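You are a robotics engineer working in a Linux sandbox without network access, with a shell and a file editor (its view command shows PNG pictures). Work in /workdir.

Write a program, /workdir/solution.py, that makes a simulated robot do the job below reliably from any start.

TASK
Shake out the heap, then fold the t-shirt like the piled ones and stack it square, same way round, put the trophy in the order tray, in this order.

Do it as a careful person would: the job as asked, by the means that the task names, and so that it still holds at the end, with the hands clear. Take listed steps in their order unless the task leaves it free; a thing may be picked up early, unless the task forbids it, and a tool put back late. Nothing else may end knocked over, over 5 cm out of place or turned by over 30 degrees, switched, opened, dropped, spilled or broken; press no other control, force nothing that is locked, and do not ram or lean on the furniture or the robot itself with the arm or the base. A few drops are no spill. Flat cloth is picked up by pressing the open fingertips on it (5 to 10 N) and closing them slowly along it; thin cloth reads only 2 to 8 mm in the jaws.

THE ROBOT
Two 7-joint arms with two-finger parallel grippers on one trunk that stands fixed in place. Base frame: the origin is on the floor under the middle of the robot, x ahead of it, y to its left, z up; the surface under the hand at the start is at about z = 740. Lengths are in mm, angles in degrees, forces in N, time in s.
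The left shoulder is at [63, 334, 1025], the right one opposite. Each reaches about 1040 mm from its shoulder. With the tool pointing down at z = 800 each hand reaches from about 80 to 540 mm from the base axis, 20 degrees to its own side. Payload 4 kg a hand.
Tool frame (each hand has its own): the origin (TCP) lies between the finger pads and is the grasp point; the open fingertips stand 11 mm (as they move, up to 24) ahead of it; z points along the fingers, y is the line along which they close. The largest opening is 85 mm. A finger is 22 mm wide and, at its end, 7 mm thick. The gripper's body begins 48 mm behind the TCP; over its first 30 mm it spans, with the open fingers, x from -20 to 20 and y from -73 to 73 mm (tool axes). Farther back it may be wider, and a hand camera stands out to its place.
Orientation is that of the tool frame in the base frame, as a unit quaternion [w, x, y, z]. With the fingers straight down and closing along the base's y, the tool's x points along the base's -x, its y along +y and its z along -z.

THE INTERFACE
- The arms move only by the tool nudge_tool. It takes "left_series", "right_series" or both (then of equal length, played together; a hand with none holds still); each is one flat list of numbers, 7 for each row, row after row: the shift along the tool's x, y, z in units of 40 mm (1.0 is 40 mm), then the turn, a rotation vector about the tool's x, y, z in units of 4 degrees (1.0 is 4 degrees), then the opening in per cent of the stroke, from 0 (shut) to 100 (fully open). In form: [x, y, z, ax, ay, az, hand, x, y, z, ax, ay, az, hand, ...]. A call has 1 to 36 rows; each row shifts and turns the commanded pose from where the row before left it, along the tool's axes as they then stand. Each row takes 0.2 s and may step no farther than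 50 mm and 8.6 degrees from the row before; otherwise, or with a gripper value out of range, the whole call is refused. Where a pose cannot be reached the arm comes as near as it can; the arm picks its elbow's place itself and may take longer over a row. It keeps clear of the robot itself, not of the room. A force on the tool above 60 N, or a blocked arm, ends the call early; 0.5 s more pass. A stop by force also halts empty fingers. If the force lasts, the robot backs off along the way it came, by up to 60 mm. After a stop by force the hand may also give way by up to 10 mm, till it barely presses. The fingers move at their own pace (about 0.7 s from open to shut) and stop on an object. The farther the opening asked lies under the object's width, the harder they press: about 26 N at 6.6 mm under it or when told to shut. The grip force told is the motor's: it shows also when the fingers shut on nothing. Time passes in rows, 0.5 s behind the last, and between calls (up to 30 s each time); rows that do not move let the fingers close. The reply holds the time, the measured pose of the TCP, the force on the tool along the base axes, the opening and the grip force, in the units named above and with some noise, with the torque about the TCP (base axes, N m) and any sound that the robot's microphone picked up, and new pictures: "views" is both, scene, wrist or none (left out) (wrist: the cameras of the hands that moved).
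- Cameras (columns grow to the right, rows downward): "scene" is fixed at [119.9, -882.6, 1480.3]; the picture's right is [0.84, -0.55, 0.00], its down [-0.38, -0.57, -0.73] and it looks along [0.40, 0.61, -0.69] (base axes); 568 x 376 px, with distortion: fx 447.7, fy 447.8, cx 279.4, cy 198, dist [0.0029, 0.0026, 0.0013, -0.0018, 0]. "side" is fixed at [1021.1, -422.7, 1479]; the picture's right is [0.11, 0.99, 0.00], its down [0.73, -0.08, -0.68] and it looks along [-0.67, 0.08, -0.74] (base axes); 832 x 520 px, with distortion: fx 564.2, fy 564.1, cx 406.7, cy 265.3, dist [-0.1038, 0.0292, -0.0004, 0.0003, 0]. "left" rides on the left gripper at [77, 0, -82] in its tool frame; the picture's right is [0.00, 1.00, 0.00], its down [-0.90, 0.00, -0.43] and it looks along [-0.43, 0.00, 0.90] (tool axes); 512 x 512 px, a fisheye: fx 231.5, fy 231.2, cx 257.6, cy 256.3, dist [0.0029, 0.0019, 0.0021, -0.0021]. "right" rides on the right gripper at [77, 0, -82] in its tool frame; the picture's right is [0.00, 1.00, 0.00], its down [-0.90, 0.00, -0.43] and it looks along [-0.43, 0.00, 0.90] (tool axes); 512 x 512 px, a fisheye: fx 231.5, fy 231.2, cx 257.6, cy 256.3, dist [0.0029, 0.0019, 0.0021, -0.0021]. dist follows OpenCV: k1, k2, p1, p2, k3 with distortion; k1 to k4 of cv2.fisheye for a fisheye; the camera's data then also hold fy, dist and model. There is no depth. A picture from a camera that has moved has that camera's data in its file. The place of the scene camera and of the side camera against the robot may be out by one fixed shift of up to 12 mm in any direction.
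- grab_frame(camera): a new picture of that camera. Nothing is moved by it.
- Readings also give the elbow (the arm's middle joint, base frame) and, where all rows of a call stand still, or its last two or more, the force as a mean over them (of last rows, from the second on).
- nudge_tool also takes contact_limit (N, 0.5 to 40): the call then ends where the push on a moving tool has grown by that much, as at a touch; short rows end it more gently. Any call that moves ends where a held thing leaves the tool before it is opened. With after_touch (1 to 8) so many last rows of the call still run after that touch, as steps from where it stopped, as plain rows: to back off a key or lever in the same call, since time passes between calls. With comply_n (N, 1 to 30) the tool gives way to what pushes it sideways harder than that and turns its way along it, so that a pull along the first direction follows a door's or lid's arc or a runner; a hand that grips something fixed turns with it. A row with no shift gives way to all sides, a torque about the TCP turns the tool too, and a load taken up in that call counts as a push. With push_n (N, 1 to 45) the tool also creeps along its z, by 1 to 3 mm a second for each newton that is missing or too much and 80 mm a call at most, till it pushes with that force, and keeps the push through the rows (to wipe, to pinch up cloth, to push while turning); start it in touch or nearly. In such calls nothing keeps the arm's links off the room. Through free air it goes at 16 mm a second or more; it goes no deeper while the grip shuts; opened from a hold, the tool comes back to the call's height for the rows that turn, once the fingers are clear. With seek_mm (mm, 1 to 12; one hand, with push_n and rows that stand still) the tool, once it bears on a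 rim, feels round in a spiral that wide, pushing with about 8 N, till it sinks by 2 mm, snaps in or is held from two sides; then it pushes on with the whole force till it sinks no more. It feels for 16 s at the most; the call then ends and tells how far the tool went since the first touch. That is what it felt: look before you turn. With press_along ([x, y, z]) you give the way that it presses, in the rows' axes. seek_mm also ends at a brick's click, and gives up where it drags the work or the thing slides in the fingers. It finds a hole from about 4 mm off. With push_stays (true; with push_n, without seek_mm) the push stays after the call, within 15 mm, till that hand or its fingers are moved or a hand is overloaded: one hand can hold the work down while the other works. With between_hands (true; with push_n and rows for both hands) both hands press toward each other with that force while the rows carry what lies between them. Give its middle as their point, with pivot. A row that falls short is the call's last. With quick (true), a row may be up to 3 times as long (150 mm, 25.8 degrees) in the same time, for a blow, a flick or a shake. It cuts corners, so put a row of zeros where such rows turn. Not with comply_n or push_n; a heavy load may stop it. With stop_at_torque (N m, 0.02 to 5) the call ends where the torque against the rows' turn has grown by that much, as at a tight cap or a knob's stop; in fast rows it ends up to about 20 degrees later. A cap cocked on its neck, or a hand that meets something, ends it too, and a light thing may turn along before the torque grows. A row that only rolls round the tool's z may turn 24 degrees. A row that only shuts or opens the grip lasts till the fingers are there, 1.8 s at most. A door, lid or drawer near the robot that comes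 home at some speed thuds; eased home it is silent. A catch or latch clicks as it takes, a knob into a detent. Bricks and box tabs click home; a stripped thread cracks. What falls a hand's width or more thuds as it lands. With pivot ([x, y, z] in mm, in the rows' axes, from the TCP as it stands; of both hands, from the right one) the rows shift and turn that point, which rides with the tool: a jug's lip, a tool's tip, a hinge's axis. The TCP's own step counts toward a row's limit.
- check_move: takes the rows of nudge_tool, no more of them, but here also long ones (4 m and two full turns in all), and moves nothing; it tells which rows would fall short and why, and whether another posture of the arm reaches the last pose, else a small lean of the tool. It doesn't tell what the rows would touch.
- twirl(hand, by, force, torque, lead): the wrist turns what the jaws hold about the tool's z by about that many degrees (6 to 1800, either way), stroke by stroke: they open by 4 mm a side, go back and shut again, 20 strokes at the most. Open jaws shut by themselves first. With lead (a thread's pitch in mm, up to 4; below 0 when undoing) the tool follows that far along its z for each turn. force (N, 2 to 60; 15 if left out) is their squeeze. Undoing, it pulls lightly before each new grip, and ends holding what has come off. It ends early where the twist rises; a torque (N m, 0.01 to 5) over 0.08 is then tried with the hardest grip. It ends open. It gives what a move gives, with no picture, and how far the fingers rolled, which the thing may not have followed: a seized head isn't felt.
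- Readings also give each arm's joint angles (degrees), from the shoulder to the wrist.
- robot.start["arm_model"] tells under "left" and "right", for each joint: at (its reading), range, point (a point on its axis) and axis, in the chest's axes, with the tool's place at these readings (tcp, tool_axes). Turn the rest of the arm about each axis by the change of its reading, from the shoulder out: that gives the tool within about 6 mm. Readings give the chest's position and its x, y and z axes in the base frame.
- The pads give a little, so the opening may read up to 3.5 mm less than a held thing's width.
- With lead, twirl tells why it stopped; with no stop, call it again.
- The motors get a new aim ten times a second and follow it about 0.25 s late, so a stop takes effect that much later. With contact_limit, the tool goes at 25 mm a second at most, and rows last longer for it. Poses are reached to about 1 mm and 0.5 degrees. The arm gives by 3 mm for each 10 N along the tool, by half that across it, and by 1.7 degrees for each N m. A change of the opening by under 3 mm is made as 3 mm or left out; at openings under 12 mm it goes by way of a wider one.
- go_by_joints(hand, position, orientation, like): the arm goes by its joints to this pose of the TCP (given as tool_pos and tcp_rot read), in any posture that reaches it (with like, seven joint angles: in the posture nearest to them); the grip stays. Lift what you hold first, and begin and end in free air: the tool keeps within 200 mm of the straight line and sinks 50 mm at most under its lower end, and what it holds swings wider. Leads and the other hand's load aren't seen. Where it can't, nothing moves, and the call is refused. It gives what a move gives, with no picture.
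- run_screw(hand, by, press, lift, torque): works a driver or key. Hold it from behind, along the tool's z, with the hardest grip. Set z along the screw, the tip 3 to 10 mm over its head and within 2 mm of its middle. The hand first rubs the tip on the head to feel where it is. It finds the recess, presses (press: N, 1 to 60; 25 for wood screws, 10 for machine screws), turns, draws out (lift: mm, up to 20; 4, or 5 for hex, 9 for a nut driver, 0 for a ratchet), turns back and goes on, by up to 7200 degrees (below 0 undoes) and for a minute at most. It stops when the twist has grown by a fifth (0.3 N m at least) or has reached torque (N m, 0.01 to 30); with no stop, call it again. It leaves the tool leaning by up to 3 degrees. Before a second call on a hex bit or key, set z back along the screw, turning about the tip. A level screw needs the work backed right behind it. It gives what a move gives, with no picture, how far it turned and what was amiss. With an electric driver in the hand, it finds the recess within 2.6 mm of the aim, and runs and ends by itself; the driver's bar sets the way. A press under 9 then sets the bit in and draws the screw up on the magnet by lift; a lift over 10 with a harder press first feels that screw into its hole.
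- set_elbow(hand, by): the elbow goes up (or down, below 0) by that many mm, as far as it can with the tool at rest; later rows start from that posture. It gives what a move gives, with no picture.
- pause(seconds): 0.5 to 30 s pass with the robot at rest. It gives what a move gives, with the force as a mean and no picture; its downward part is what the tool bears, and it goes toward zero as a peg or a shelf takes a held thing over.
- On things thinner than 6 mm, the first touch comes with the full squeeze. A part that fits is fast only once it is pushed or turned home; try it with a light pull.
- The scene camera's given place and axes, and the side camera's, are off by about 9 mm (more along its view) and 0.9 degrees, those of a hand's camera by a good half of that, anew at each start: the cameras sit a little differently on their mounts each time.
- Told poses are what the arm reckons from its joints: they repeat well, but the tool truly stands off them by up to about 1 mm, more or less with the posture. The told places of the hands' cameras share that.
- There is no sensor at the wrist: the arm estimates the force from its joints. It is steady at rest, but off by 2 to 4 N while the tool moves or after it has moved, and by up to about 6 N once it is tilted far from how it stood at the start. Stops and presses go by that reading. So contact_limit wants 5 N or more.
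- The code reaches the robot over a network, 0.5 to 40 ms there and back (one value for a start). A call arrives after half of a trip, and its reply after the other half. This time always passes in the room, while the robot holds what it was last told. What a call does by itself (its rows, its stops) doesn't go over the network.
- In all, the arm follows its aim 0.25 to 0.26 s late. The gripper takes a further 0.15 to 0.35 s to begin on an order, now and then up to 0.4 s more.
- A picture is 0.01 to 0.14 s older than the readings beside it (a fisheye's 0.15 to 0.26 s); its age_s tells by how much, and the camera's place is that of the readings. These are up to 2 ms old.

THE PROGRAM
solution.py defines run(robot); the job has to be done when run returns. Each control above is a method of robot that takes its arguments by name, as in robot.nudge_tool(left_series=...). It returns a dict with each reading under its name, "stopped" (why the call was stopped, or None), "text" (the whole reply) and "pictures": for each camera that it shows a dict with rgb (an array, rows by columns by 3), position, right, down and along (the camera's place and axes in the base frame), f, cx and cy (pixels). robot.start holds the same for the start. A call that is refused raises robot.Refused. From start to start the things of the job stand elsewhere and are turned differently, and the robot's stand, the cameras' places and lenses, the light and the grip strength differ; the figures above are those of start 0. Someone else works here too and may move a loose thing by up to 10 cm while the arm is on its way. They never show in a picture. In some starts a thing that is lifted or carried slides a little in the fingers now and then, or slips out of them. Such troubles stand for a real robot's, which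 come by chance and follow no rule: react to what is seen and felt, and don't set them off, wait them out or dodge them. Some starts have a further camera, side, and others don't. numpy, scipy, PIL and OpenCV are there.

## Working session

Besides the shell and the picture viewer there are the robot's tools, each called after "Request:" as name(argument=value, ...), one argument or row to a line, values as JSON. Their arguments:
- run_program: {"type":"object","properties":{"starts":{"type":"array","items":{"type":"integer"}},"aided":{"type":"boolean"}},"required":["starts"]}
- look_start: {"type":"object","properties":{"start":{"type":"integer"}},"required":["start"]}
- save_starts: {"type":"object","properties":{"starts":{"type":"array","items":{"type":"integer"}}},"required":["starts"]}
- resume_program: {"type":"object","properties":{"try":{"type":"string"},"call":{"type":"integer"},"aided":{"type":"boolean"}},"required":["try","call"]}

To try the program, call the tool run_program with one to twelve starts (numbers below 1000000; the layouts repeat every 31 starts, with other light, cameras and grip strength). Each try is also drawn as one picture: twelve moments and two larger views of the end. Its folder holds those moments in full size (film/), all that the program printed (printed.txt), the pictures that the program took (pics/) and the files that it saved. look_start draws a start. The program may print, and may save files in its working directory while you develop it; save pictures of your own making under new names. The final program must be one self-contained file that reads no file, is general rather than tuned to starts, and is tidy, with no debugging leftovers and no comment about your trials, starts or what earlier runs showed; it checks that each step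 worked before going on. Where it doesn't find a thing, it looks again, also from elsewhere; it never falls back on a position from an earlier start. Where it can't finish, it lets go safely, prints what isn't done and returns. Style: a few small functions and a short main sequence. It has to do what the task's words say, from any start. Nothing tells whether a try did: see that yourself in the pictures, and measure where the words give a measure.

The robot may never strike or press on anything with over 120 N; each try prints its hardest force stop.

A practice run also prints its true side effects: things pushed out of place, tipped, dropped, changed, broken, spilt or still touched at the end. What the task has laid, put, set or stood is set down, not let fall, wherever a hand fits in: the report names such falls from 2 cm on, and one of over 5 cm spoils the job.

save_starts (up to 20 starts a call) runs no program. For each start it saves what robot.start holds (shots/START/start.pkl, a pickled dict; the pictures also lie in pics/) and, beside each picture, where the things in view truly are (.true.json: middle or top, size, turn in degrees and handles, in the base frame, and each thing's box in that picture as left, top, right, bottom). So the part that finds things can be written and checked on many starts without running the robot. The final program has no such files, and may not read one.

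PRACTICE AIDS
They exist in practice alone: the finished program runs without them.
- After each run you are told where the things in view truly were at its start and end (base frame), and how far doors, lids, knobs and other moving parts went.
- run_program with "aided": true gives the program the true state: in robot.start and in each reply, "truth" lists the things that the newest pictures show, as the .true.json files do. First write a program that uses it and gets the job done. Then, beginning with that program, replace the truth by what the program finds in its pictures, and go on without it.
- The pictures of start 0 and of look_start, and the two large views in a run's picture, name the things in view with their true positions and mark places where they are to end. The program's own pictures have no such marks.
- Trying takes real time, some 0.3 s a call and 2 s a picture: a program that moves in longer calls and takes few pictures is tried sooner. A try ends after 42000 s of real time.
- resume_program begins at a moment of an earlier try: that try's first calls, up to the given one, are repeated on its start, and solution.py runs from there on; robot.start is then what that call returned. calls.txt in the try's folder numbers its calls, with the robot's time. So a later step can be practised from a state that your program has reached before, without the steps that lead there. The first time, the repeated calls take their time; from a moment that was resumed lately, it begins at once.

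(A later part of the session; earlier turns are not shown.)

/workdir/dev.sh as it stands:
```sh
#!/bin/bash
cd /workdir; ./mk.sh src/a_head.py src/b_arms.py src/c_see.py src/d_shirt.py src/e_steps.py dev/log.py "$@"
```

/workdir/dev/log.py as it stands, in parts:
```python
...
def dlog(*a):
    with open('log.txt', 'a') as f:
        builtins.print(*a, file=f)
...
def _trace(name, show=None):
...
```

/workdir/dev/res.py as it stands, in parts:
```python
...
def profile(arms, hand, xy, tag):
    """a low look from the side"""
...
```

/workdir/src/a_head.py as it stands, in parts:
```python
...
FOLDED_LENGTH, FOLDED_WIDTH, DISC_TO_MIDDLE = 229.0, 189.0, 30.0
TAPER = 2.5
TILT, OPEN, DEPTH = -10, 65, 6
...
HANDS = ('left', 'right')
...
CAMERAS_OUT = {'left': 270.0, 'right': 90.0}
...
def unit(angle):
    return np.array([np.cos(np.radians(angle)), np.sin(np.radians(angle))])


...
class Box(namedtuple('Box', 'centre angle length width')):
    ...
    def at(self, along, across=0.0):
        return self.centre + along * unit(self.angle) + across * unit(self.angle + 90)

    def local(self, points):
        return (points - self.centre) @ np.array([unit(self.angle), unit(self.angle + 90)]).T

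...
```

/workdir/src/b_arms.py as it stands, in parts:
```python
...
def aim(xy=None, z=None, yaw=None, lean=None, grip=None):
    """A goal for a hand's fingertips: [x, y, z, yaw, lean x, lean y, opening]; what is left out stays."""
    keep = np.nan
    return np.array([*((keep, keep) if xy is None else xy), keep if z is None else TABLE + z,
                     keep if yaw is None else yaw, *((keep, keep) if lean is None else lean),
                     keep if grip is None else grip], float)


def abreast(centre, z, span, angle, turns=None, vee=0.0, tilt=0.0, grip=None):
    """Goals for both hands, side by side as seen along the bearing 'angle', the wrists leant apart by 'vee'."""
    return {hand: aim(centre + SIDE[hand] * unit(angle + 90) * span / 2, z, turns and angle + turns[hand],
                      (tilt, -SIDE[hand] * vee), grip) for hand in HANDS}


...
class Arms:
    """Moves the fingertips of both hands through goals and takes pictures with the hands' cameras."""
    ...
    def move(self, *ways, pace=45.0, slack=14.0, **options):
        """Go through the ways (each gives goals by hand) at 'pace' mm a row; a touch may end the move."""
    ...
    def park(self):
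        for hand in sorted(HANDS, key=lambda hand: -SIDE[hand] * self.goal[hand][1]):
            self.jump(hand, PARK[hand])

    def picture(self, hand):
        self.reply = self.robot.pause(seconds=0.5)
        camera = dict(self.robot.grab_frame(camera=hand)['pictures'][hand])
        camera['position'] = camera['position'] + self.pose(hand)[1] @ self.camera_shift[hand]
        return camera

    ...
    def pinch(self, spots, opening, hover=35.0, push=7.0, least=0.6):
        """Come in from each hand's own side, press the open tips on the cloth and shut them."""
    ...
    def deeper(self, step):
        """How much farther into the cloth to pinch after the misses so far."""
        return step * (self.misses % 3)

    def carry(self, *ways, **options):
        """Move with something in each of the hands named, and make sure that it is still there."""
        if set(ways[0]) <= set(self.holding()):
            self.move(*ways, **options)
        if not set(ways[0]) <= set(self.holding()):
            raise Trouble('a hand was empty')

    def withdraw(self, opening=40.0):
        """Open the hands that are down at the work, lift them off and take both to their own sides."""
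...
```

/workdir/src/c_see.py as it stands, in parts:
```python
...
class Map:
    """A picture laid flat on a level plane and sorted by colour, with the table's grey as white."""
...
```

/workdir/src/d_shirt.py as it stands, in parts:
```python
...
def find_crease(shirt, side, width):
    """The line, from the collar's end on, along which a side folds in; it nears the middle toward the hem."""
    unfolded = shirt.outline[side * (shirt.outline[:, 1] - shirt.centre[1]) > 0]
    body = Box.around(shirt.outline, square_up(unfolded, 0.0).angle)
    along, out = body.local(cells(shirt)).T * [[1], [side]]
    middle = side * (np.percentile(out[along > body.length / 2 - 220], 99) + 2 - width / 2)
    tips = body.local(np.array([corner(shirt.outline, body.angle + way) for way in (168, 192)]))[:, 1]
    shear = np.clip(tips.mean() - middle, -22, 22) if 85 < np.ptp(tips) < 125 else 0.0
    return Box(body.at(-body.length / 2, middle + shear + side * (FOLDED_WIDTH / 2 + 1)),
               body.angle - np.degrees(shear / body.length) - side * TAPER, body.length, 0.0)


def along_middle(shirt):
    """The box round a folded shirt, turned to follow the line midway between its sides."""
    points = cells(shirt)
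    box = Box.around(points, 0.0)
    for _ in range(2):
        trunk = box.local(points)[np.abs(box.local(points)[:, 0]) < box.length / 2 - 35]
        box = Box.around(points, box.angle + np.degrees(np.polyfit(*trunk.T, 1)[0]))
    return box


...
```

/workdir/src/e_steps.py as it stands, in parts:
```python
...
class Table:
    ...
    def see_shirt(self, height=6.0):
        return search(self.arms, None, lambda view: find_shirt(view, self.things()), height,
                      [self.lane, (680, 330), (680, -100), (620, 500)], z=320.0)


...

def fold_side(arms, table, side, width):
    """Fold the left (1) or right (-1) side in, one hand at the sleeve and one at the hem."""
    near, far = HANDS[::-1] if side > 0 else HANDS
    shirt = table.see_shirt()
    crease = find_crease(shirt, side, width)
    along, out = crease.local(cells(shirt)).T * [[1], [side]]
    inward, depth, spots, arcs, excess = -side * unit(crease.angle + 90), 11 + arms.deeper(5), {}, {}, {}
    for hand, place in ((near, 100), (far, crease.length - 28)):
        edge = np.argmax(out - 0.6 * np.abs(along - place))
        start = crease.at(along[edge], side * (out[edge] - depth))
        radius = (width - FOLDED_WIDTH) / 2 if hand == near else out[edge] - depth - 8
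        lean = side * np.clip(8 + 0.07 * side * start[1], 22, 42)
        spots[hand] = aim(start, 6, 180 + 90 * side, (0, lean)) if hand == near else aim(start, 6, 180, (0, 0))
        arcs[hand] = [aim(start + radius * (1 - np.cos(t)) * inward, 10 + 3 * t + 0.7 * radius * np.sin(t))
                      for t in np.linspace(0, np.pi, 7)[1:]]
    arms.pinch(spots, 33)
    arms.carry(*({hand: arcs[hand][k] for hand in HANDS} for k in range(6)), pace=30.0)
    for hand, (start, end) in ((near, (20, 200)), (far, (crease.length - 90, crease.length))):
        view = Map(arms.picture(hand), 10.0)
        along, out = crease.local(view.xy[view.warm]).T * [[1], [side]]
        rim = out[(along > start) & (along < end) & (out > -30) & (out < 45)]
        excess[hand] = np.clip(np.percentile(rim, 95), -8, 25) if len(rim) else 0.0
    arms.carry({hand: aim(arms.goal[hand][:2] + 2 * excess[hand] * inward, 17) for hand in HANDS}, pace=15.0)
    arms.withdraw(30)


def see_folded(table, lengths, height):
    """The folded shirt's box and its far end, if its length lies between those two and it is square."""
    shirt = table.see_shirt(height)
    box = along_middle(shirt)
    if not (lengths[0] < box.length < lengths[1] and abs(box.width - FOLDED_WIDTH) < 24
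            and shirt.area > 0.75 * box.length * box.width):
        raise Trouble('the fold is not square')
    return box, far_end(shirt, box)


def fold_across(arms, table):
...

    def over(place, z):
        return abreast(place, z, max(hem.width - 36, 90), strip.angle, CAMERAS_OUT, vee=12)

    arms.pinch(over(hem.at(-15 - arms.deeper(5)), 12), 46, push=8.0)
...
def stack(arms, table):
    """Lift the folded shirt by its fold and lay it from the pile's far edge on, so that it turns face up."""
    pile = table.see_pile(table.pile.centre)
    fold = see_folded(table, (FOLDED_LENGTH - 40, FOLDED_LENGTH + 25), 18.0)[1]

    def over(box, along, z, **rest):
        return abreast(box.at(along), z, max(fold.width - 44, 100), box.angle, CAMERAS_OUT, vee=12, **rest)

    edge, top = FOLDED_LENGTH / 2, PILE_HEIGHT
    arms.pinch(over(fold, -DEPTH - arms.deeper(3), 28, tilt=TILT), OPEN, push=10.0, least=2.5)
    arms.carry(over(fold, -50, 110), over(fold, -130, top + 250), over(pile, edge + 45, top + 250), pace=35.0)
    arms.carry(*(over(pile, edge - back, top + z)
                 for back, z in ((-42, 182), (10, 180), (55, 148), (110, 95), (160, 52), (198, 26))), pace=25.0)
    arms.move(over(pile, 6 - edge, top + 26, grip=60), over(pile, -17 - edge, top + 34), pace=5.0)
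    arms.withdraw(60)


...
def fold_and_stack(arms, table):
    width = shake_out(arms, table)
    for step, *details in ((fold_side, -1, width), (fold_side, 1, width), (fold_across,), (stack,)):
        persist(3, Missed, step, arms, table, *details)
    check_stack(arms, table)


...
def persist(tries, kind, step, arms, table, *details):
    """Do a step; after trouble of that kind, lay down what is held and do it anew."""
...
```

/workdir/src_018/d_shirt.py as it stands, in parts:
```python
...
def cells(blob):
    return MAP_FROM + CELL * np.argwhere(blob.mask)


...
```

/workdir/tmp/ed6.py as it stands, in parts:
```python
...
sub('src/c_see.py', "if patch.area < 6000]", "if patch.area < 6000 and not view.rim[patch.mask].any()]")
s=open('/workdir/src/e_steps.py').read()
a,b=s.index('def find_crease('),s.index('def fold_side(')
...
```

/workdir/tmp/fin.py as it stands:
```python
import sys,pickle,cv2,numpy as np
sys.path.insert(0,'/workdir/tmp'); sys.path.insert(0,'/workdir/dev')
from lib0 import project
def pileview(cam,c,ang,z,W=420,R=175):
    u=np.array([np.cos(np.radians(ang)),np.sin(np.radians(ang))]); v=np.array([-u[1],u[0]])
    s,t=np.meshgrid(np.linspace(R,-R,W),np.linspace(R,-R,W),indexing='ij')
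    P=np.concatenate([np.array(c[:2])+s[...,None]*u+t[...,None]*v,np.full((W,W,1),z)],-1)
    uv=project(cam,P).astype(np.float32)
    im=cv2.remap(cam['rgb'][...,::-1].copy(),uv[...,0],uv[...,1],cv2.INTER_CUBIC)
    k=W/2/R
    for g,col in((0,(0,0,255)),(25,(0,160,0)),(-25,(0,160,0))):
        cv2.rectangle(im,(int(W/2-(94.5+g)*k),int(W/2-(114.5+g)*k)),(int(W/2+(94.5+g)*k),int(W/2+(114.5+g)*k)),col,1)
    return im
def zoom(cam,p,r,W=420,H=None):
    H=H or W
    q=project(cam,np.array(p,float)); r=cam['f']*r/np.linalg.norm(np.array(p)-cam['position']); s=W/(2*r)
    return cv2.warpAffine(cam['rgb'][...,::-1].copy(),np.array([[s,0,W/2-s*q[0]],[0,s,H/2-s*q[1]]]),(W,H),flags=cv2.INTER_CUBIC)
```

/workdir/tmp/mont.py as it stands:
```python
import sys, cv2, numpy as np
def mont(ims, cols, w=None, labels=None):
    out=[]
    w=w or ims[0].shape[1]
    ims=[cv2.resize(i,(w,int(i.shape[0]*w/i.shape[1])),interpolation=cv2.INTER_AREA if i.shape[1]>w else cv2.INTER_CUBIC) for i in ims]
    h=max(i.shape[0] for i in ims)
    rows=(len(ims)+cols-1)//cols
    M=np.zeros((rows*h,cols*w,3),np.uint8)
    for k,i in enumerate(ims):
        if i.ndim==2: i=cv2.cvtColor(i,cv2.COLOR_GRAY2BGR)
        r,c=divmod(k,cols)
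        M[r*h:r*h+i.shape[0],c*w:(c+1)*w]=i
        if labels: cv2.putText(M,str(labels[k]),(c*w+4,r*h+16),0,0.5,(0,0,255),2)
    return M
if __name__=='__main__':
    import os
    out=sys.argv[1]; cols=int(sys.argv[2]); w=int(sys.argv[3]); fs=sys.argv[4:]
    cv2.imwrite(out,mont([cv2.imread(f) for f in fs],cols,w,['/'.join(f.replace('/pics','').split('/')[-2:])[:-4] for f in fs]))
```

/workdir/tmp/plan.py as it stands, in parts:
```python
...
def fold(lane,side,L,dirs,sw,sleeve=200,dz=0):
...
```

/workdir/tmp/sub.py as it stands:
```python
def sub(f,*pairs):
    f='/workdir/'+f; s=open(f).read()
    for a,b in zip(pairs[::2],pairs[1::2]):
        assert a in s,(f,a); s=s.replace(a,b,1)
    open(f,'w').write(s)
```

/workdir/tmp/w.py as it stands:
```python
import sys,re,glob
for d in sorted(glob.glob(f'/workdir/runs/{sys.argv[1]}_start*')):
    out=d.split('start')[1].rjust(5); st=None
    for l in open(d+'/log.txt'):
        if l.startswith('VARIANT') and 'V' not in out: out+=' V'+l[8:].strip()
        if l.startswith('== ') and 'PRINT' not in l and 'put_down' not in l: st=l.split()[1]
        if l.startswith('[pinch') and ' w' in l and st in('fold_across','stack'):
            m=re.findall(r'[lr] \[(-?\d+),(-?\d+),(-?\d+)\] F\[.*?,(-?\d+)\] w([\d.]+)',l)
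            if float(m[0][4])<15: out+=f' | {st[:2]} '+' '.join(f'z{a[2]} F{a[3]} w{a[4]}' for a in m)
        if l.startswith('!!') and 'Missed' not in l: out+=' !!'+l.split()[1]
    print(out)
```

View /workdir/tmp/a.jpg

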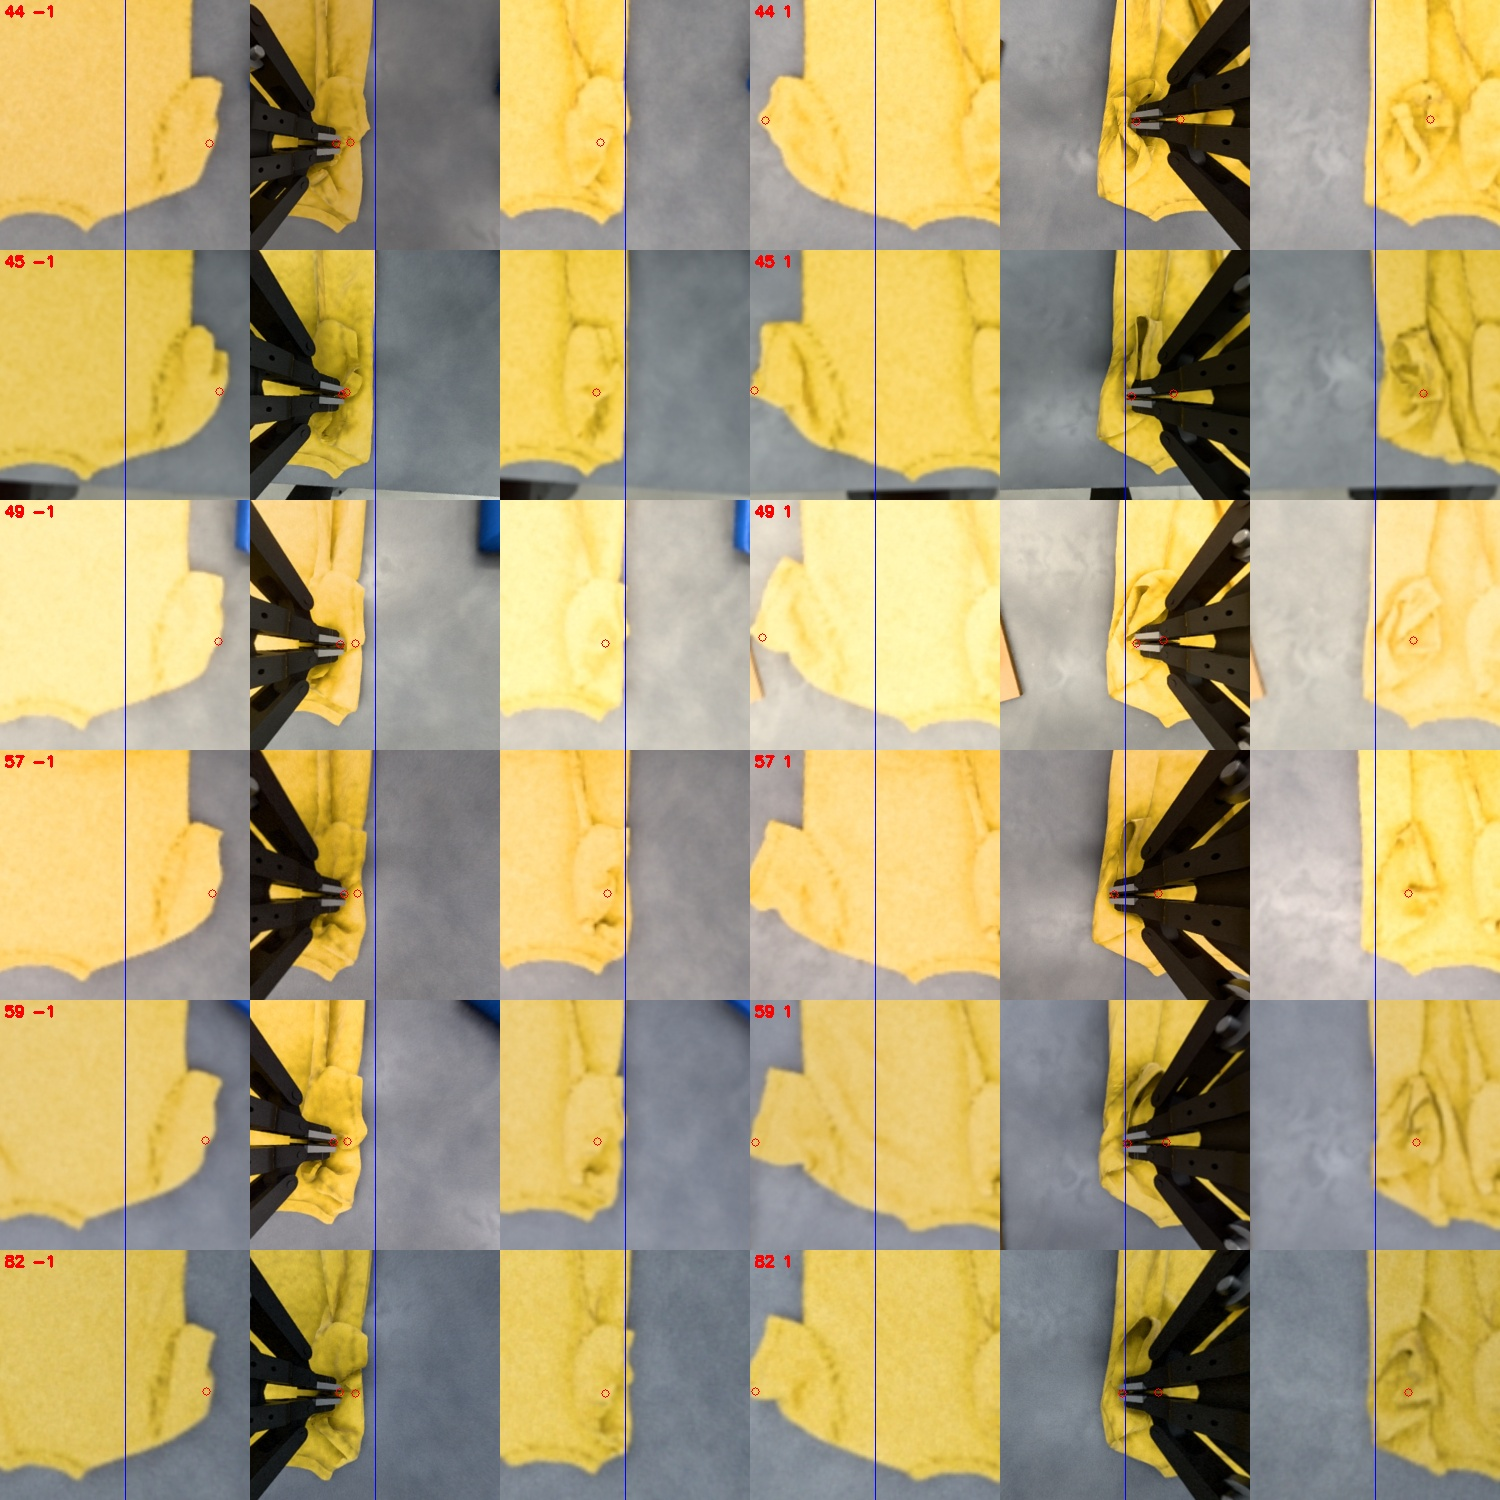

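```bash
cd /workdir; cp -r src src_033; cd tmp; cat > ed7.py <<'E'
from sub import sub
import re
s=open('/workdir/src/e_steps.py').read()
a=s.index('def fold_side'); b=s.index('def see_folded')
s=s[:a]+'''def fold_side(arms, table, side, width):
    """Fold the left (1) or right (-1) side in, one hand at the sleeve and one at the hem."""
    near, far = HANDS[::-1] if side > 0 else HANDS
    shirt = table.see_shirt()
    crease = find_crease(shirt, side, width)
    along, out = crease.local(cells(shirt)).T * [[1], [side]]
    inward, depth, spots, arcs = -side * unit(crease.angle + 90), 11 + arms.deeper(5), {}, {}
    for hand, place, give, twist in ((near, 100, 35, -TWIST * side), (far, crease.length - 28, 8, 0)):
        edge = np.argmax(out - 0.6 * np.abs(along - place + arms.deeper(8)))
        start, radius = crease.at(along[edge], side * (out[edge] - depth)), out[edge] - depth - give
        lean = side * np.clip(8 + 0.07 * side * start[1], 22, 42)
        spots[hand] = aim(start, 6, 180 + 90 * side, (0, lean)) if hand == near else aim(start, 6, 180, (0, 0))
        arcs[hand] = [aim(start + radius * (1 - np.cos(t)) * inward, 10 + 4 * t + 0.7 * radius * np.sin(t),
                          spots[hand][3] + twist * t / np.pi) for t in np.linspace(0, np.pi, 7)[1:]]
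    arms.pinch(spots, 33)
    arms.carry(*({hand: arcs[hand][k] for hand in HANDS} for k in range(6)), pace=30.0)
    for _ in range(3):
        excess = {near: beyond(arms.picture(near), crease, side, 20, 200),
                  far: beyond(arms.picture(far), crease, side, crease.length - 90, crease.length)}
        arms.carry({hand: aim(arms.goal[hand][:2] + 2 * excess[hand] * inward) for hand in HANDS}, pace=15.0)
        if max(excess.values()) < 6:
            break
    arms.move({hand: aim(z=17) for hand in HANDS})
    arms.withdraw(30)


'''+s[b:]
open('/workdir/src/e_steps.py','w').write(s)
sub('src/d_shirt.py','def along_middle','''def beyond(camera, crease, side, start, end):
    """How far the cloth still lies outside a stretch of the crease."""
    view = Map(camera, 10.0)
    along, out = crease.local(view.xy[view.warm]).T * [[1], [side]]
    rim = out[(along > start) & (along < end) & (out > -30) & (out < 45)]
    return np.clip(np.percentile(rim, 95), -5, 25) if len(rim) else 0.0


def along_middle''','middle + shear + side * (FOLDED_WIDTH / 2 + 1)','middle + shear - COLLAR_DRIFT + side * (FOLDED_WIDTH / 2 - 2)')
sub('src/a_head.py','TAPER = 2.5','TAPER, COLLAR_DRIFT = 2.0, 3.0\nTWIST = 30')
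sub('src/e_steps.py','''    def over(place, z):
        return abreast(place, z, max(hem.width - 36, 90), strip.angle, CAMERAS_OUT, vee=12)
''','''    span = max(hem.width - 36, 98) + arms.aside()

    def over(place, z):
        return abreast(place, z, span, strip.angle, CAMERAS_OUT, vee=12)
''','''crease

    span''','''crease
    span''','''18.0)[1]

''','''18.0)[1]
    span = max(fold.width - 44, 105) + arms.aside()

''','max(fold.width - 44, 100)','span')
sub('src/b_arms.py','''    def carry(''','''    def aside(self):
        """How much to change the span between two pinches after the misses so far."""
        return (0.0, 16.0, -16.0, 8.0)[self.misses % 4]

    def carry(''')
sub('src/e_steps.py','persist(3, Missed','persist(4, Missed')
E
python3 ed7.py; cd ..; cat > dev/b1.py <<'E'
SHAKES, ROUNDS = 6, 1
_so = shake_out
def shake_out(arms, table):
    global TWIST
    TWIST = (25, 45)[int(table.tray.centre[1] * 10) % 2]
    dlog('VARIANT', TWIST)
    return _so(arms, table)
_trace('beyond', lambda v: f'{v:.0f}')
Arms.carry = _carry
_check = check_stack
def check_stack(arms, table):
    try: _check(arms, table)
    except Trouble: pass
    profile(arms, 'right', table.pile.centre - [0, 60], 'profile')
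def place_trophy(arms, table): arms.park()
E
./dev.sh dev/res.py dev/b1.py; grep -n "c[0-9]* sw" runs/033_start*/log.txt | grep -E "pinch 5r" | sed 's/.* c\([0-9-]*\) sw.*/\1/' | sort -n | head -5; cat tmp/mock.py | head -30
```

```text
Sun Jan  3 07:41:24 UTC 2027
102
102
106
107
108
import pickle,sys,os
os.chdir('/workdir/tmp')
exec(''.join(open('/workdir/src/'+f).read() for f in('a_head.py','b_arms.py','c_see.py','d_shirt.py','e_steps.py')))
np.set_printoptions(precision=0,suppress=True,linewidth=200)
L=lambda n,c='left': pickle.load(open(f'/workdir/runs/{n}.pkl','rb'))['pics'][c]
class R:
    class Refused(Exception): pass
    def __init__(s):
        s.p={'left':np.array([374.8,-32.9,1013.9]),'right':np.array([407.6,-596.6,1086.5])}; s.a={h:np.diag([-1.,1,-1]) for h in HANDS}; s.g={h:100 for h in HANDS}; s.t=0
        s.start=s.rep()
    def rep(s):
        d={'stopped':None,'time_s':s.t,'text':''}
        for h in HANDS: d[h+'_tool_pos']=list(s.p[h]); d[h+'_tcp_rot']=list(np.roll(Rotation.from_matrix(s.a[h]).as_quat(),1)); d[h+'_gripper_width']=42 if s.g[h]==43 else max(3,s.g[h]*.85)
        return d
    def nudge_tool(s,left_series=None,right_series=None,quick=False,**o):
        import traceback
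        for h,r in zip(HANDS,(left_series,right_series)):
            if r is None: continue
            r=np.reshape(r,(-1,7)); assert len(r)<=36; k=3 if quick else 1
            for w in r:
                assert norm(w[:3])*40<=50*k and norm(w[3:6])*4<=8.6*k,w
                s.p[h]=s.p[h]+s.a[h]@w[:3]*40; s.a[h]=s.a[h]@Rotation.from_rotvec(w[3:6]*4,degrees=True).as_matrix(); s.g[h]=w[6]
            n=len(r)
        s.t+=n*.2+.5
        print([f.name for f in traceback.extract_stack() if f.name not in('play','move','carry','nudge_tool')][-1],n,*[A[0].__class__.measured(type('X',(),{'pose':lambda _,h:(s.p[h],s.a[h])})(),h,s.g[h])-[0,0,740,0,0,0,0] for h in HANDS],o or '')
        return s.rep()
    def go_by_joints(s,hand,position,orientation,like):
        s.p[hand]=np.array(position); s.a[hand]=Rotation.from_quat(np.roll(orientation,-1)).as_matrix(); return s.rep()
    def pause(s,seconds): return s.rep()
    def grab_frame(s,camera): return {'pictures':{camera:L('015_start24/t180','right')}}
```

```bash
cd /workdir/tmp; python3 -c "
from sub import sub
sub('src/e_steps.py','max(hem.width - 36, 98) + arms.aside()','max(hem.width - 36 + arms.aside(), 90)','max(fold.width - 44, 105) + arms.aside()','max(fold.width - 44 + arms.aside(), 90)')"; cd ..; ./dev.sh dev/res.py dev/b1.py
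```

```text
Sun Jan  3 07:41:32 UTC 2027
```

Request:
run_program(
  starts=[44,45,48,49,57,59,79,80,81,82,83,84],
  aided=true,
)

```text
start 44: the program ran to its end; ended at 515 s after 208 calls; force stops 0; side effects: none; picture: runs/034_start44/film.png
truly, at the start (base frame, mm): printed yellow t-shirt middle [507.0, -149.0, 772.0], its own corners (two of the hem, then the upper outer ends) [[586.0, -145.0, 741.0], [514.0, -154.0, 741.0], [458.0, -51.0, 741.0], [562.0, -226.0, 741.0]], the middle of its top edge [423.0, -127.0, 745.0], 20% lying open; trophy middle [416.0, -472.0, 785.0], turned -49.0 degrees; order tray top [557.0, -493.0, 744.0], turned -109.0 degrees; folded yellow t-shirt middle [448.0, 181.0, 777.0], turned -103.0 degrees; folded yellow t-shirt middle [456.0, 168.0, 756.0], turned -105.0 degrees; shirt board middle [454.0, 176.0, 743.0], turned -104.0 degrees; order tray middle [557.0, -493.0, 755.0], turned -109.0 degrees
truly, at the end (base frame, mm): printed yellow t-shirt middle [453.0, -195.0, 755.0], its own corners (two of the hem, then the upper outer ends) [[354.0, -164.0, 746.0], [374.0, -211.0, 746.0], [425.0, -249.0, 755.0], [428.0, -155.0, 752.0]], the middle of its top edge [342.0, -196.0, 742.0], 24% lying open; trophy middle [416.0, -472.0, 785.0], turned -49.0 degrees; order tray top [557.0, -493.0, 744.0], turned -109.0 degrees; folded yellow t-shirt middle [448.0, 181.0, 777.0], turned -103.0 degrees; folded yellow t-shirt middle [456.0, 168.0, 756.0], turned -105.0 degrees; order tray middle [557.0, -493.0, 755.0], turned -109.0 degrees; shirt board middle [454.0, 176.0, 743.0], turned -104.0 degrees
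Trying again: a pinch caught too little cloth
Trying again: a pinch caught too little cloth
Trying again: a pinch caught too little cloth
Not done: fold and stack the t-shirt; put the trophy in the order tray (a pinch caught too little cloth)

start 45: the program ran to its end; ended at 413 s after 170 calls; force stops 0; side effects: none; picture: runs/034_start45/film.png
truly, at the start (base frame, mm): printed yellow t-shirt middle [557.0, -49.0, 772.0], its own corners (two of the hem, then the upper outer ends) [[636.0, -45.0, 741.0], [564.0, -54.0, 741.0], [508.0, 49.0, 741.0], [612.0, -126.0, 741.0]], the middle of its top edge [473.0, -27.0, 745.0], 20% lying open; trophy middle [418.0, -440.0, 785.0], turned 142.0 degrees; order tray top [679.0, -368.0, 744.0], turned -118.0 degrees; order tray middle [679.0, -368.0, 755.0], turned -118.0 degrees; folded yellow t-shirt middle [521.0, 317.0, 777.0], turned -61.0 degrees; folded yellow t-shirt middle [533.0, 311.0, 756.0], turned -63.0 degrees; shirt board middle [529.0, 317.0, 743.0], turned -62.0 degrees
truly, at the end (base frame, mm): printed yellow t-shirt middle [515.0, 326.0, 802.0], its own corners (two of the hem, then the upper outer ends) [[551.0, 420.0, 792.0], [611.0, 328.0, 792.0], [595.0, 294.0, 812.0], [545.0, 365.0, 804.0]], the middle of its top edge [610.0, 392.0, 787.0], 29% lying open; trophy middle [418.0, -440.0, 785.0], turned 142.0 degrees; order tray top [679.0, -368.0, 744.0], turned -118.0 degrees; folded yellow t-shirt middle [521.0, 317.0, 777.0], turned -61.0 degrees; folded yellow t-shirt middle [533.0, 311.0, 756.0], turned -63.0 degrees; order tray middle [679.0, -368.0, 755.0], turned -118.0 degrees; shirt board middle [529.0, 317.0, 743.0], turned -62.0 degrees

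start 48: the program ran to its end; ended at 530 s after 208 calls; force stops 0; side effects: none; picture: runs/034_start48/film.png
truly, at the start (base frame, mm): printed yellow t-shirt middle [557.0, -149.0, 772.0], its own corners (two of the hem, then the upper outer ends) [[636.0, -145.0, 741.0], [564.0, -154.0, 741.0], [508.0, -51.0, 741.0], [612.0, -226.0, 741.0]], the middle of its top edge [473.0, -127.0, 745.0], 20% lying open; trophy middle [401.0, -468.0, 785.0], turned 12.0 degrees; order tray top [679.0, -524.0, 744.0], turned -80.0 degrees; order tray middle [679.0, -524.0, 755.0], turned -80.0 degrees
truly, at the end (base frame, mm): printed yellow t-shirt middle [466.0, -102.0, 754.0], its own corners (two of the hem, then the upper outer ends) [[355.0, -118.0, 744.0], [374.0, -100.0, 747.0], [444.0, -129.0, 754.0], [475.0, -77.0, 751.0]], the middle of its top edge [364.0, -96.0, 742.0], 25% lying open; trophy middle [401.0, -468.0, 785.0], turned 12.0 degrees; order tray top [679.0, -524.0, 744.0], turned -80.0 degrees; folded yellow t-shirt middle [578.0, 311.0, 777.0], turned -76.0 degrees; folded yellow t-shirt middle [592.0, 312.0, 756.0], turned -78.0 degrees; order tray middle [679.0, -524.0, 755.0], turned -80.0 degrees; shirt board middle [586.0, 309.0, 743.0], turned -77.0 degrees
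Trying again: a pinch caught too little cloth
Trying again: a pinch caught too little cloth
Trying again: a pinch caught too little cloth
Not done: fold and stack the t-shirt; put the trophy in the order tray (a pinch caught too little cloth)

start 49: the program ran to its end; ended at 453 s after 183 calls; force stops 0; side effects: none; picture: runs/034_start49/film.png
truly, at the start (base frame, mm): printed yellow t-shirt middle [513.0, -31.0, 772.0], its own corners (two of the hem, then the upper outer ends) [[434.0, -35.0, 741.0], [506.0, -26.0, 741.0], [562.0, -129.0, 741.0], [458.0, 46.0, 741.0]], the middle of its top edge [597.0, -53.0, 745.0], 21% lying open; trophy middle [463.0, -437.0, 785.0], turned -3.0 degrees; order tray top [614.0, -374.0, 744.0], turned -89.0 degrees; order tray middle [614.0, -374.0, 755.0], turned -89.0 degrees; folded yellow t-shirt middle [475.0, 236.0, 777.0], turned -74.0 degrees; folded yellow t-shirt middle [488.0, 237.0, 756.0], turned -77.0 degrees; shirt board middle [482.0, 235.0, 743.0], turned -75.0 degrees
truly, at the end (base frame, mm): printed yellow t-shirt middle [459.0, 239.0, 802.0], its own corners (two of the hem, then the upper outer ends) [[534.0, 274.0, 798.0], [551.0, 248.0, 797.0], [511.0, 179.0, 804.0], [475.0, 270.0, 802.0]], the middle of its top edge [567.0, 291.0, 789.0], 26% lying open; trophy middle [463.0, -437.0, 785.0], turned -3.0 degrees; order tray top [614.0, -374.0, 744.0], turned -89.0 degrees; folded yellow t-shirt middle [475.0, 236.0, 777.0], turned -74.0 degrees; folded yellow t-shirt middle [488.0, 237.0, 756.0], turned -77.0 degrees; shirt board middle [482.0, 235.0, 743.0], turned -75.0 degrees; order tray middle [614.0, -374.0, 755.0], turned -89.0 degrees
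Trying again: a pinch caught too little cloth

start 57: the program ran to its end; ended at 518 s after 209 calls; force stops 0; side effects: none; picture: runs/034_start57/film.png
truly, at the start (base frame, mm): printed yellow t-shirt middle [513.0, -131.0, 772.0], its own corners (two of the hem, then the upper outer ends) [[434.0, -135.0, 741.0], [506.0, -126.0, 741.0], [562.0, -229.0, 741.0], [458.0, -54.0, 741.0]], the middle of its top edge [597.0, -153.0, 745.0], 21% lying open; trophy middle [394.0, -521.0, 785.0], turned 13.0 degrees; order tray top [571.0, -464.0, 744.0], turned -104.0 degrees; order tray middle [571.0, -464.0, 755.0], turned -104.0 degrees
truly, at the end (base frame, mm): printed yellow t-shirt middle [465.0, 262.0, 803.0], its own corners (two of the hem, then the upper outer ends) [[538.0, 286.0, 799.0], [538.0, 230.0, 791.0], [529.0, 178.0, 772.0], [502.0, 332.0, 810.0]], the middle of its top edge [585.0, 293.0, 785.0], 30% lying open; trophy middle [394.0, -521.0, 785.0], turned 13.0 degrees; order tray top [571.0, -464.0, 744.0], turned -104.0 degrees; folded yellow t-shirt middle [467.0, 272.0, 777.0], turned -77.0 degrees; folded yellow t-shirt middle [480.0, 273.0, 756.0], turned -80.0 degrees; order tray middle [571.0, -464.0, 755.0], turned -104.0 degrees; shirt board middle [474.0, 270.0, 743.0], turned -78.0 degrees
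Trying again: a pinch caught too little cloth
Trying again: a pinch caught too little cloth

start 59: the program ran to its end; ended at 427 s after 172 calls; force stops 0; side effects: none; picture: runs/034_start59/film.png
truly, at the start (base frame, mm): printed yellow t-shirt middle [513.0, -81.0, 772.0], its own corners (two of the hem, then the upper outer ends) [[434.0, -85.0, 741.0], [506.0, -76.0, 741.0], [562.0, -179.0, 741.0], [458.0, -4.0, 741.0]], the middle of its top edge [597.0, -103.0, 745.0], 21% lying open; trophy middle [454.0, -440.0, 785.0], turned -33.0 degrees; order tray top [630.0, -412.0, 744.0], turned -124.0 degrees; order tray middle [630.0, -412.0, 755.0], turned -124.0 degrees; folded yellow t-shirt middle [433.0, 203.0, 777.0], turned -87.0 degrees; folded yellow t-shirt middle [445.0, 197.0, 756.0], turned -90.0 degrees; shirt board middle [440.0, 200.0, 743.0], turned -89.0 degrees
truly, at the end (base frame, mm): printed yellow t-shirt middle [421.0, 196.0, 801.0], its own corners (two of the hem, then the upper outer ends) [[523.0, 227.0, 791.0], [501.0, 162.0, 807.0], [415.0, 107.0, 787.0], [481.0, 224.0, 800.0]], the middle of its top edge [533.0, 189.0, 789.0], 28% lying open; trophy middle [454.0, -440.0, 785.0], turned -33.0 degrees; order tray top [630.0, -412.0, 744.0], turned -124.0 degrees; folded yellow t-shirt middle [433.0, 203.0, 777.0], turned -87.0 degrees; folded yellow t-shirt middle [445.0, 197.0, 756.0], turned -90.0 degrees; shirt board middle [440.0, 200.0, 743.0], turned -89.0 degrees; order tray middle [630.0, -412.0, 755.0], turned -124.0 degrees

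start 79: the program ran to its end; ended at 528 s after 208 calls; force stops 0; side effects: none; picture: runs/034_start79/film.png
truly, at the start (base frame, mm): printed yellow t-shirt middle [557.0, -149.0, 772.0], its own corners (two of the hem, then the upper outer ends) [[636.0, -145.0, 741.0], [564.0, -154.0, 741.0], [508.0, -51.0, 741.0], [612.0, -226.0, 741.0]], the middle of its top edge [473.0, -127.0, 745.0], 20% lying open; trophy middle [401.0, -468.0, 785.0], turned 12.0 degrees; order tray top [679.0, -524.0, 744.0], turned -80.0 degrees; order tray middle [679.0, -524.0, 755.0], turned -80.0 degrees
truly, at the end (base frame, mm): printed yellow t-shirt middle [468.0, -87.0, 754.0], its own corners (two of the hem, then the upper outer ends) [[373.0, -58.0, 744.0], [384.0, -58.0, 752.0], [437.0, -150.0, 754.0], [469.0, -85.0, 751.0]], the middle of its top edge [363.0, -75.0, 742.0], 25% lying open; trophy middle [401.0, -468.0, 785.0], turned 12.0 degrees; order tray top [679.0, -524.0, 744.0], turned -80.0 degrees; folded yellow t-shirt middle [578.0, 311.0, 777.0], turned -76.0 degrees; folded yellow t-shirt middle [592.0, 312.0, 756.0], turned -78.0 degrees; order tray middle [679.0, -524.0, 755.0], turned -80.0 degrees; shirt board middle [586.0, 309.0, 743.0], turned -77.0 degrees
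Trying again: a pinch caught too little cloth
Trying again: a pinch caught too little cloth
Trying again: a pinch caught too little cloth
Not done: fold and stack the t-shirt; put the trophy in the order tray (a pinch caught too little cloth)

start 80: the program ran to its end; ended at 424 s after 177 calls; force stops 0; side effects: none; picture: runs/034_start80/film.png
truly, at the start (base frame, mm): printed yellow t-shirt middle [513.0, -31.0, 772.0], its own corners (two of the hem, then the upper outer ends) [[434.0, -35.0, 741.0], [506.0, -26.0, 741.0], [562.0, -129.0, 741.0], [458.0, 46.0, 741.0]], the middle of its top edge [597.0, -53.0, 745.0], 21% lying open; trophy middle [463.0, -437.0, 785.0], turned -3.0 degrees; order tray top [614.0, -374.0, 744.0], turned -89.0 degrees; folded yellow t-shirt middle [475.0, 236.0, 777.0], turned -74.0 degrees; order tray middle [614.0, -374.0, 755.0], turned -89.0 degrees; folded yellow t-shirt middle [488.0, 237.0, 756.0], turned -77.0 degrees; shirt board middle [482.0, 235.0, 743.0], turned -75.0 degrees
truly, at the end (base frame, mm): printed yellow t-shirt middle [456.0, 229.0, 802.0], its own corners (two of the hem, then the upper outer ends) [[568.0, 280.0, 800.0], [549.0, 233.0, 810.0], [485.0, 142.0, 803.0], [473.0, 296.0, 803.0]], the middle of its top edge [560.0, 273.0, 806.0], 26% lying open; trophy middle [463.0, -437.0, 785.0], turned -3.0 degrees; order tray top [614.0, -374.0, 744.0], turned -89.0 degrees; folded yellow t-shirt middle [475.0, 236.0, 777.0], turned -74.0 degrees; folded yellow t-shirt middle [488.0, 237.0, 756.0], turned -77.0 degrees; shirt board middle [482.0, 235.0, 743.0], turned -75.0 degrees; order tray middle [614.0, -374.0, 755.0], turned -89.0 degrees

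start 81: the program ran to its end; ended at 425 s after 167 calls; force stops 0; side effects: none; picture: runs/034_start81/film.png
truly, at the start (base frame, mm): printed yellow t-shirt middle [513.0, -81.0, 772.0], its own corners (two of the hem, then the upper outer ends) [[434.0, -85.0, 741.0], [506.0, -76.0, 741.0], [562.0, -179.0, 741.0], [458.0, -4.0, 741.0]], the middle of its top edge [597.0, -103.0, 745.0], 21% lying open; trophy middle [364.0, -487.0, 785.0], turned -169.0 degrees; order tray top [584.0, -455.0, 744.0], turned -81.0 degrees; order tray middle [584.0, -455.0, 755.0], turned -81.0 degrees; folded yellow t-shirt middle [516.0, 313.0, 777.0], turned -68.0 degrees; folded yellow t-shirt middle [529.0, 311.0, 756.0], turned -71.0 degrees
truly, at the end (base frame, mm): printed yellow t-shirt middle [516.0, 310.0, 804.0], its own corners (two of the hem, then the upper outer ends) [[583.0, 363.0, 789.0], [585.0, 289.0, 789.0], [557.0, 277.0, 809.0], [564.0, 368.0, 797.0]], the middle of its top edge [630.0, 360.0, 780.0], 29% lying open; trophy middle [364.0, -487.0, 785.0], turned -169.0 degrees; order tray top [584.0, -455.0, 744.0], turned -81.0 degrees; folded yellow t-shirt middle [516.0, 313.0, 777.0], turned -68.0 degrees; folded yellow t-shirt middle [529.0, 311.0, 756.0], turned -71.0 degrees; shirt board middle [524.0, 313.0, 743.0], turned -69.0 degrees; order tray middle [584.0, -455.0, 755.0], turned -81.0 degrees

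start 82: the program ran to its end; ended at 437 s after 175 calls; force stops 0; side effects: none; picture: runs/034_start82/film.png
truly, at the start (base frame, mm): printed yellow t-shirt middle [513.0, -131.0, 772.0], its own corners (two of the hem, then the upper outer ends) [[434.0, -135.0, 741.0], [506.0, -126.0, 741.0], [562.0, -229.0, 741.0], [458.0, -54.0, 741.0]], the middle of its top edge [597.0, -153.0, 745.0], 21% lying open; trophy middle [380.0, -567.0, 785.0], turned 168.0 degrees; order tray top [574.0, -487.0, 744.0], turned -119.0 degrees; order tray middle [574.0, -487.0, 755.0], turned -119.0 degrees; folded yellow t-shirt middle [508.0, 253.0, 777.0], turned -94.0 degrees; folded yellow t-shirt middle [518.0, 240.0, 756.0], turned -97.0 degrees; shirt board middle [515.0, 249.0, 743.0], turned -96.0 degrees
truly, at the end (base frame, mm): printed yellow t-shirt middle [495.0, 261.0, 802.0], its own corners (two of the hem, then the upper outer ends) [[592.0, 314.0, 792.0], [579.0, 234.0, 806.0], [516.0, 178.0, 794.0], [542.0, 301.0, 798.0]], the middle of its top edge [609.0, 261.0, 789.0], 28% lying open; trophy middle [380.0, -567.0, 785.0], turned 168.0 degrees; order tray top [574.0, -487.0, 744.0], turned -119.0 degrees; folded yellow t-shirt middle [508.0, 253.0, 777.0], turned -94.0 degrees; folded yellow t-shirt middle [518.0, 240.0, 756.0], turned -97.0 degrees; shirt board middle [515.0, 249.0, 743.0], turned -96.0 degrees; order tray middle [574.0, -487.0, 755.0], turned -119.0 degrees

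start 83: the program ran to its end; ended at 431 s after 170 calls; force stops 0; side effects: none; picture: runs/034_start83/film.png
truly, at the start (base frame, mm): printed yellow t-shirt middle [463.0, -131.0, 772.0], its own corners (two of the hem, then the upper outer ends) [[384.0, -135.0, 741.0], [456.0, -126.0, 741.0], [512.0, -229.0, 741.0], [408.0, -54.0, 741.0]], the middle of its top edge [547.0, -153.0, 745.0], 21% lying open; trophy middle [400.0, -490.0, 785.0], turned 30.0 degrees; order tray top [573.0, -462.0, 744.0], turned -90.0 degrees; folded yellow t-shirt middle [460.0, 147.0, 777.0], turned -97.0 degrees; folded yellow t-shirt middle [469.0, 131.0, 756.0], turned -100.0 degrees; order tray middle [573.0, -462.0, 755.0], turned -90.0 degrees; shirt board middle [467.0, 142.0, 743.0], turned -99.0 degrees
truly, at the end (base frame, mm): printed yellow t-shirt middle [447.0, 149.0, 804.0], its own corners (two of the hem, then the upper outer ends) [[548.0, 162.0, 799.0], [528.0, 111.0, 810.0], [452.0, 77.0, 811.0], [504.0, 190.0, 810.0]], the middle of its top edge [563.0, 128.0, 789.0], 27% lying open; trophy middle [400.0, -490.0, 785.0], turned 30.0 degrees; order tray top [573.0, -462.0, 744.0], turned -90.0 degrees; folded yellow t-shirt middle [460.0, 147.0, 777.0], turned -97.0 degrees; folded yellow t-shirt middle [469.0, 131.0, 756.0], turned -100.0 degrees; order tray middle [573.0, -462.0, 755.0], turned -90.0 degrees; shirt board middle [467.0, 142.0, 743.0], turned -99.0 degrees

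start 84: the program ran to its end; ended at 529 s after 210 calls; force stops 0; side effects: none; picture: runs/034_start84/film.png
truly, at the start (base frame, mm): printed yellow t-shirt middle [557.0, -149.0, 772.0], its own corners (two of the hem, then the upper outer ends) [[636.0, -145.0, 741.0], [564.0, -154.0, 741.0], [508.0, -51.0, 741.0], [612.0, -226.0, 741.0]], the middle of its top edge [473.0, -127.0, 745.0], 20% lying open; trophy middle [391.0, -445.0, 785.0], turned -140.0 degrees; order tray top [566.0, -454.0, 744.0], turned 153.0 degrees; order tray middle [566.0, -454.0, 755.0], turned 153.0 degrees; folded yellow t-shirt middle [507.0, 269.0, 777.0], turned -72.0 degrees; folded yellow t-shirt middle [520.0, 269.0, 756.0], turned -75.0 degrees; shirt board middle [515.0, 268.0, 743.0], turned -74.0 degrees
truly, at the end (base frame, mm): printed yellow t-shirt middle [470.0, -123.0, 754.0], its own corners (two of the hem, then the upper outer ends) [[381.0, -128.0, 746.0], [388.0, -128.0, 754.0], [439.0, -165.0, 760.0], [455.0, -91.0, 755.0]], the middle of its top edge [358.0, -115.0, 742.0], 25% lying open; trophy middle [391.0, -445.0, 785.0], turned -140.0 degrees; order tray top [566.0, -454.0, 744.0], turned 153.0 degrees; folded yellow t-shirt middle [507.0, 269.0, 777.0], turned -72.0 degrees; folded yellow t-shirt middle [520.0, 269.0, 756.0], turned -75.0 degrees; order tray middle [566.0, -454.0, 755.0], turned 153.0 degrees; shirt board middle [515.0, 268.0, 743.0], turned -74.0 degrees
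Trying again: a pinch caught too little cloth
Trying again: a pinch caught too little cloth
Trying again: a pinch caught too little cloth
Not done: fold and stack the t-shirt; put the trophy in the order tray (a pinch caught too little cloth)
```

```bash
cd /workdir; python3 tmp/w.py 034; for d in runs/034*; do echo ${d: -2} $(grep -E 'beyond|== fold_side' $d/log.txt | sed 's/== fold_side.*/|/; s/beyond//'); done; python3 tmp/cs.py 034; python3 tmp/pin.py 034 44:stack:4 45:stack:1 48:stack:4 59:stack:1 79:stack:4 80:stack:1 84:stack:4 81:stack:1
```

```text
   44 V45 | fo z9 F7 w2.7 z5 F8 w3.5 | st z13 F8 w2.0 z12 F10 w4.7 | st z8 F9 w0.0 z9 F9 w2.3 | st z14 F8 w2.0 z12 F9 w4.3 | st z7 F10 w0.0 z9 F10 w2.3
   45 V25 | fo z9 F6 w3.1 z6 F9 w4.3 | st z13 F10 w6.5 z8 F9 w4.3 !!check_stack
   48 V25 | fo z8 F7 w3.2 z7 F8 w4.8 | st z10 F9 w0.8 z13 F10 w5.2 | st z15 F2 w0.0 z11 F10 w5.6 | st z12 F8 w1.6 z11 F10 w7.2 | st z9 F10 w0.0 z10 F10 w6.4
   49 V25 | fo z8 F8 w0.0 z6 F7 w4.4 | fo z7 F7 w3.6 z4 F8 w5.2 | st z12 F9 w6.8 z9 F6 w5.6
   57 V45 | fo z7 F8 w2.8 z5 F7 w2.0 | st z9 F9 w0.0 z10 F9 w3.6 | st z8 F9 w0.0 z7 F9 w2.0 | st z10 F9 w3.9 z11 F9 w4.8 !!check_stack
   59 V25 | fo z9 F8 w2.9 z6 F7 w4.0 | st z13 F8 w3.5 z14 F11 w5.5
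   79 V45 | fo z8 F7 w3.1 z5 F7 w3.6 | st z13 F10 w5.3 z9 F10 w2.0 | st z11 F10 w4.8 z6 F10 w0.0 | st z11 F10 w5.6 z8 F10 w2.0 | st z10 F9 w4.8 z6 F9 w0.0
   80 V45 | fo z10 F8 w3.2 z9 F8 w4.0 | st z13 F10 w5.5 z9 F10 w7.2 !!check_stack
   81 V45 | fo z10 F7 w2.3 z8 F7 w2.3 | st z14 F9 w4.3 z12 F10 w4.7
   82 V45 | fo z7 F8 w2.4 z6 F7 w4.4 | st z10 F10 w7.1 z9 F9 w4.8
   83 V25 | fo z10 F8 w3.6 z8 F8 w4.9 | st z13 F9 w6.8 z11 F9 w6.8
   84 V45 | fo z7 F6 w2.4 z6 F8 w2.9 | st z11 F9 w3.6 z9 F9 w2.4 | st z10 F8 w2.4 z7 F11 w0.0 | st z11 F8 w4.3 z12 F9 w1.9 | st z8 F8 w1.9 z8 F9 w0.0
44 | 1 -2 | -5 -0
45 | 1 5 | 3 1
48 | -2 3 | 2 3
49 | -0 6 | 4 14 -2 -5
57 | 17 -5 -5 -5 | 4 3
59 | 9 6 -3 1 | 4 4
79 | -2 -2 | -3 1
80 | 12 -1 -5 -1 | 9 1 -0 -2
81 | 2 -3 | 3 -1
82 | 14 5 -5 -2 | -4 -5
83 | -0 -1 | 4 -5
84 | 10 1 0 -0 | -5 -5
/034_start45 [24. 21.]   6.1 sil [-122. -104.] [136. 124.] neck [114.  22.] -1 own [76. 76.] [ 84. -34.] [ 54. -56.] [44. 30.] top 39 0.29
/034_start49 [ 7. 26.]   4.8 sil [-125. -105.] [135. 111.] neck [104.  28.] 1 own [67. 20.] [76. -9.] [ 19. -65.] [ 9. 33.] top 38 0.26
/034_start57 [21. -2.]  -0.5 sil [-125. -116.] [135. 103.] neck [120.  -6.] -3 own [72. -2.] [ 60. -57.] [  39. -106.] [48. 51.] top 40 0.3
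/034_start59 [-0.  1.]  -5.5 sil [-125. -114.] [136.  97.] neck [ 99. -19.] 1 own [91. 19.] [ 66. -45.] [-23. -95.] [49. 18.] top 35 0.28
/034_start80 [-15.  16.]  -2.1 sil [-129. -114.] [135. 104.] neck [92. 12.] 18 own [102.  17.] [ 70. -23.] [-16. -93.] [15. 58.] top 39 0.26
/034_start81 [23. 13.]   3.1 sil [-122. -106.] [136. 105.] neck [123.   1.] -8 own [81. 21.] [ 55. -48.] [ 25. -49.] [65. 33.] top 42 0.29
/034_start82 [-3. 12.]   3.3 sil [-126. -106.] [133. 116.] neck [100.  15.] 1 own [80. 67.] [ 72. -14.] [ 13. -74.] [31. 50.] top 34 0.28
/034_start83 [2. 4.]  -1.8 sil [-125. -108.] [137. 101.] neck [105.  -6.] 1 own [86. 26.] [ 72. -27.] [  1. -70.] [38. 48.] top 43 0.27
```

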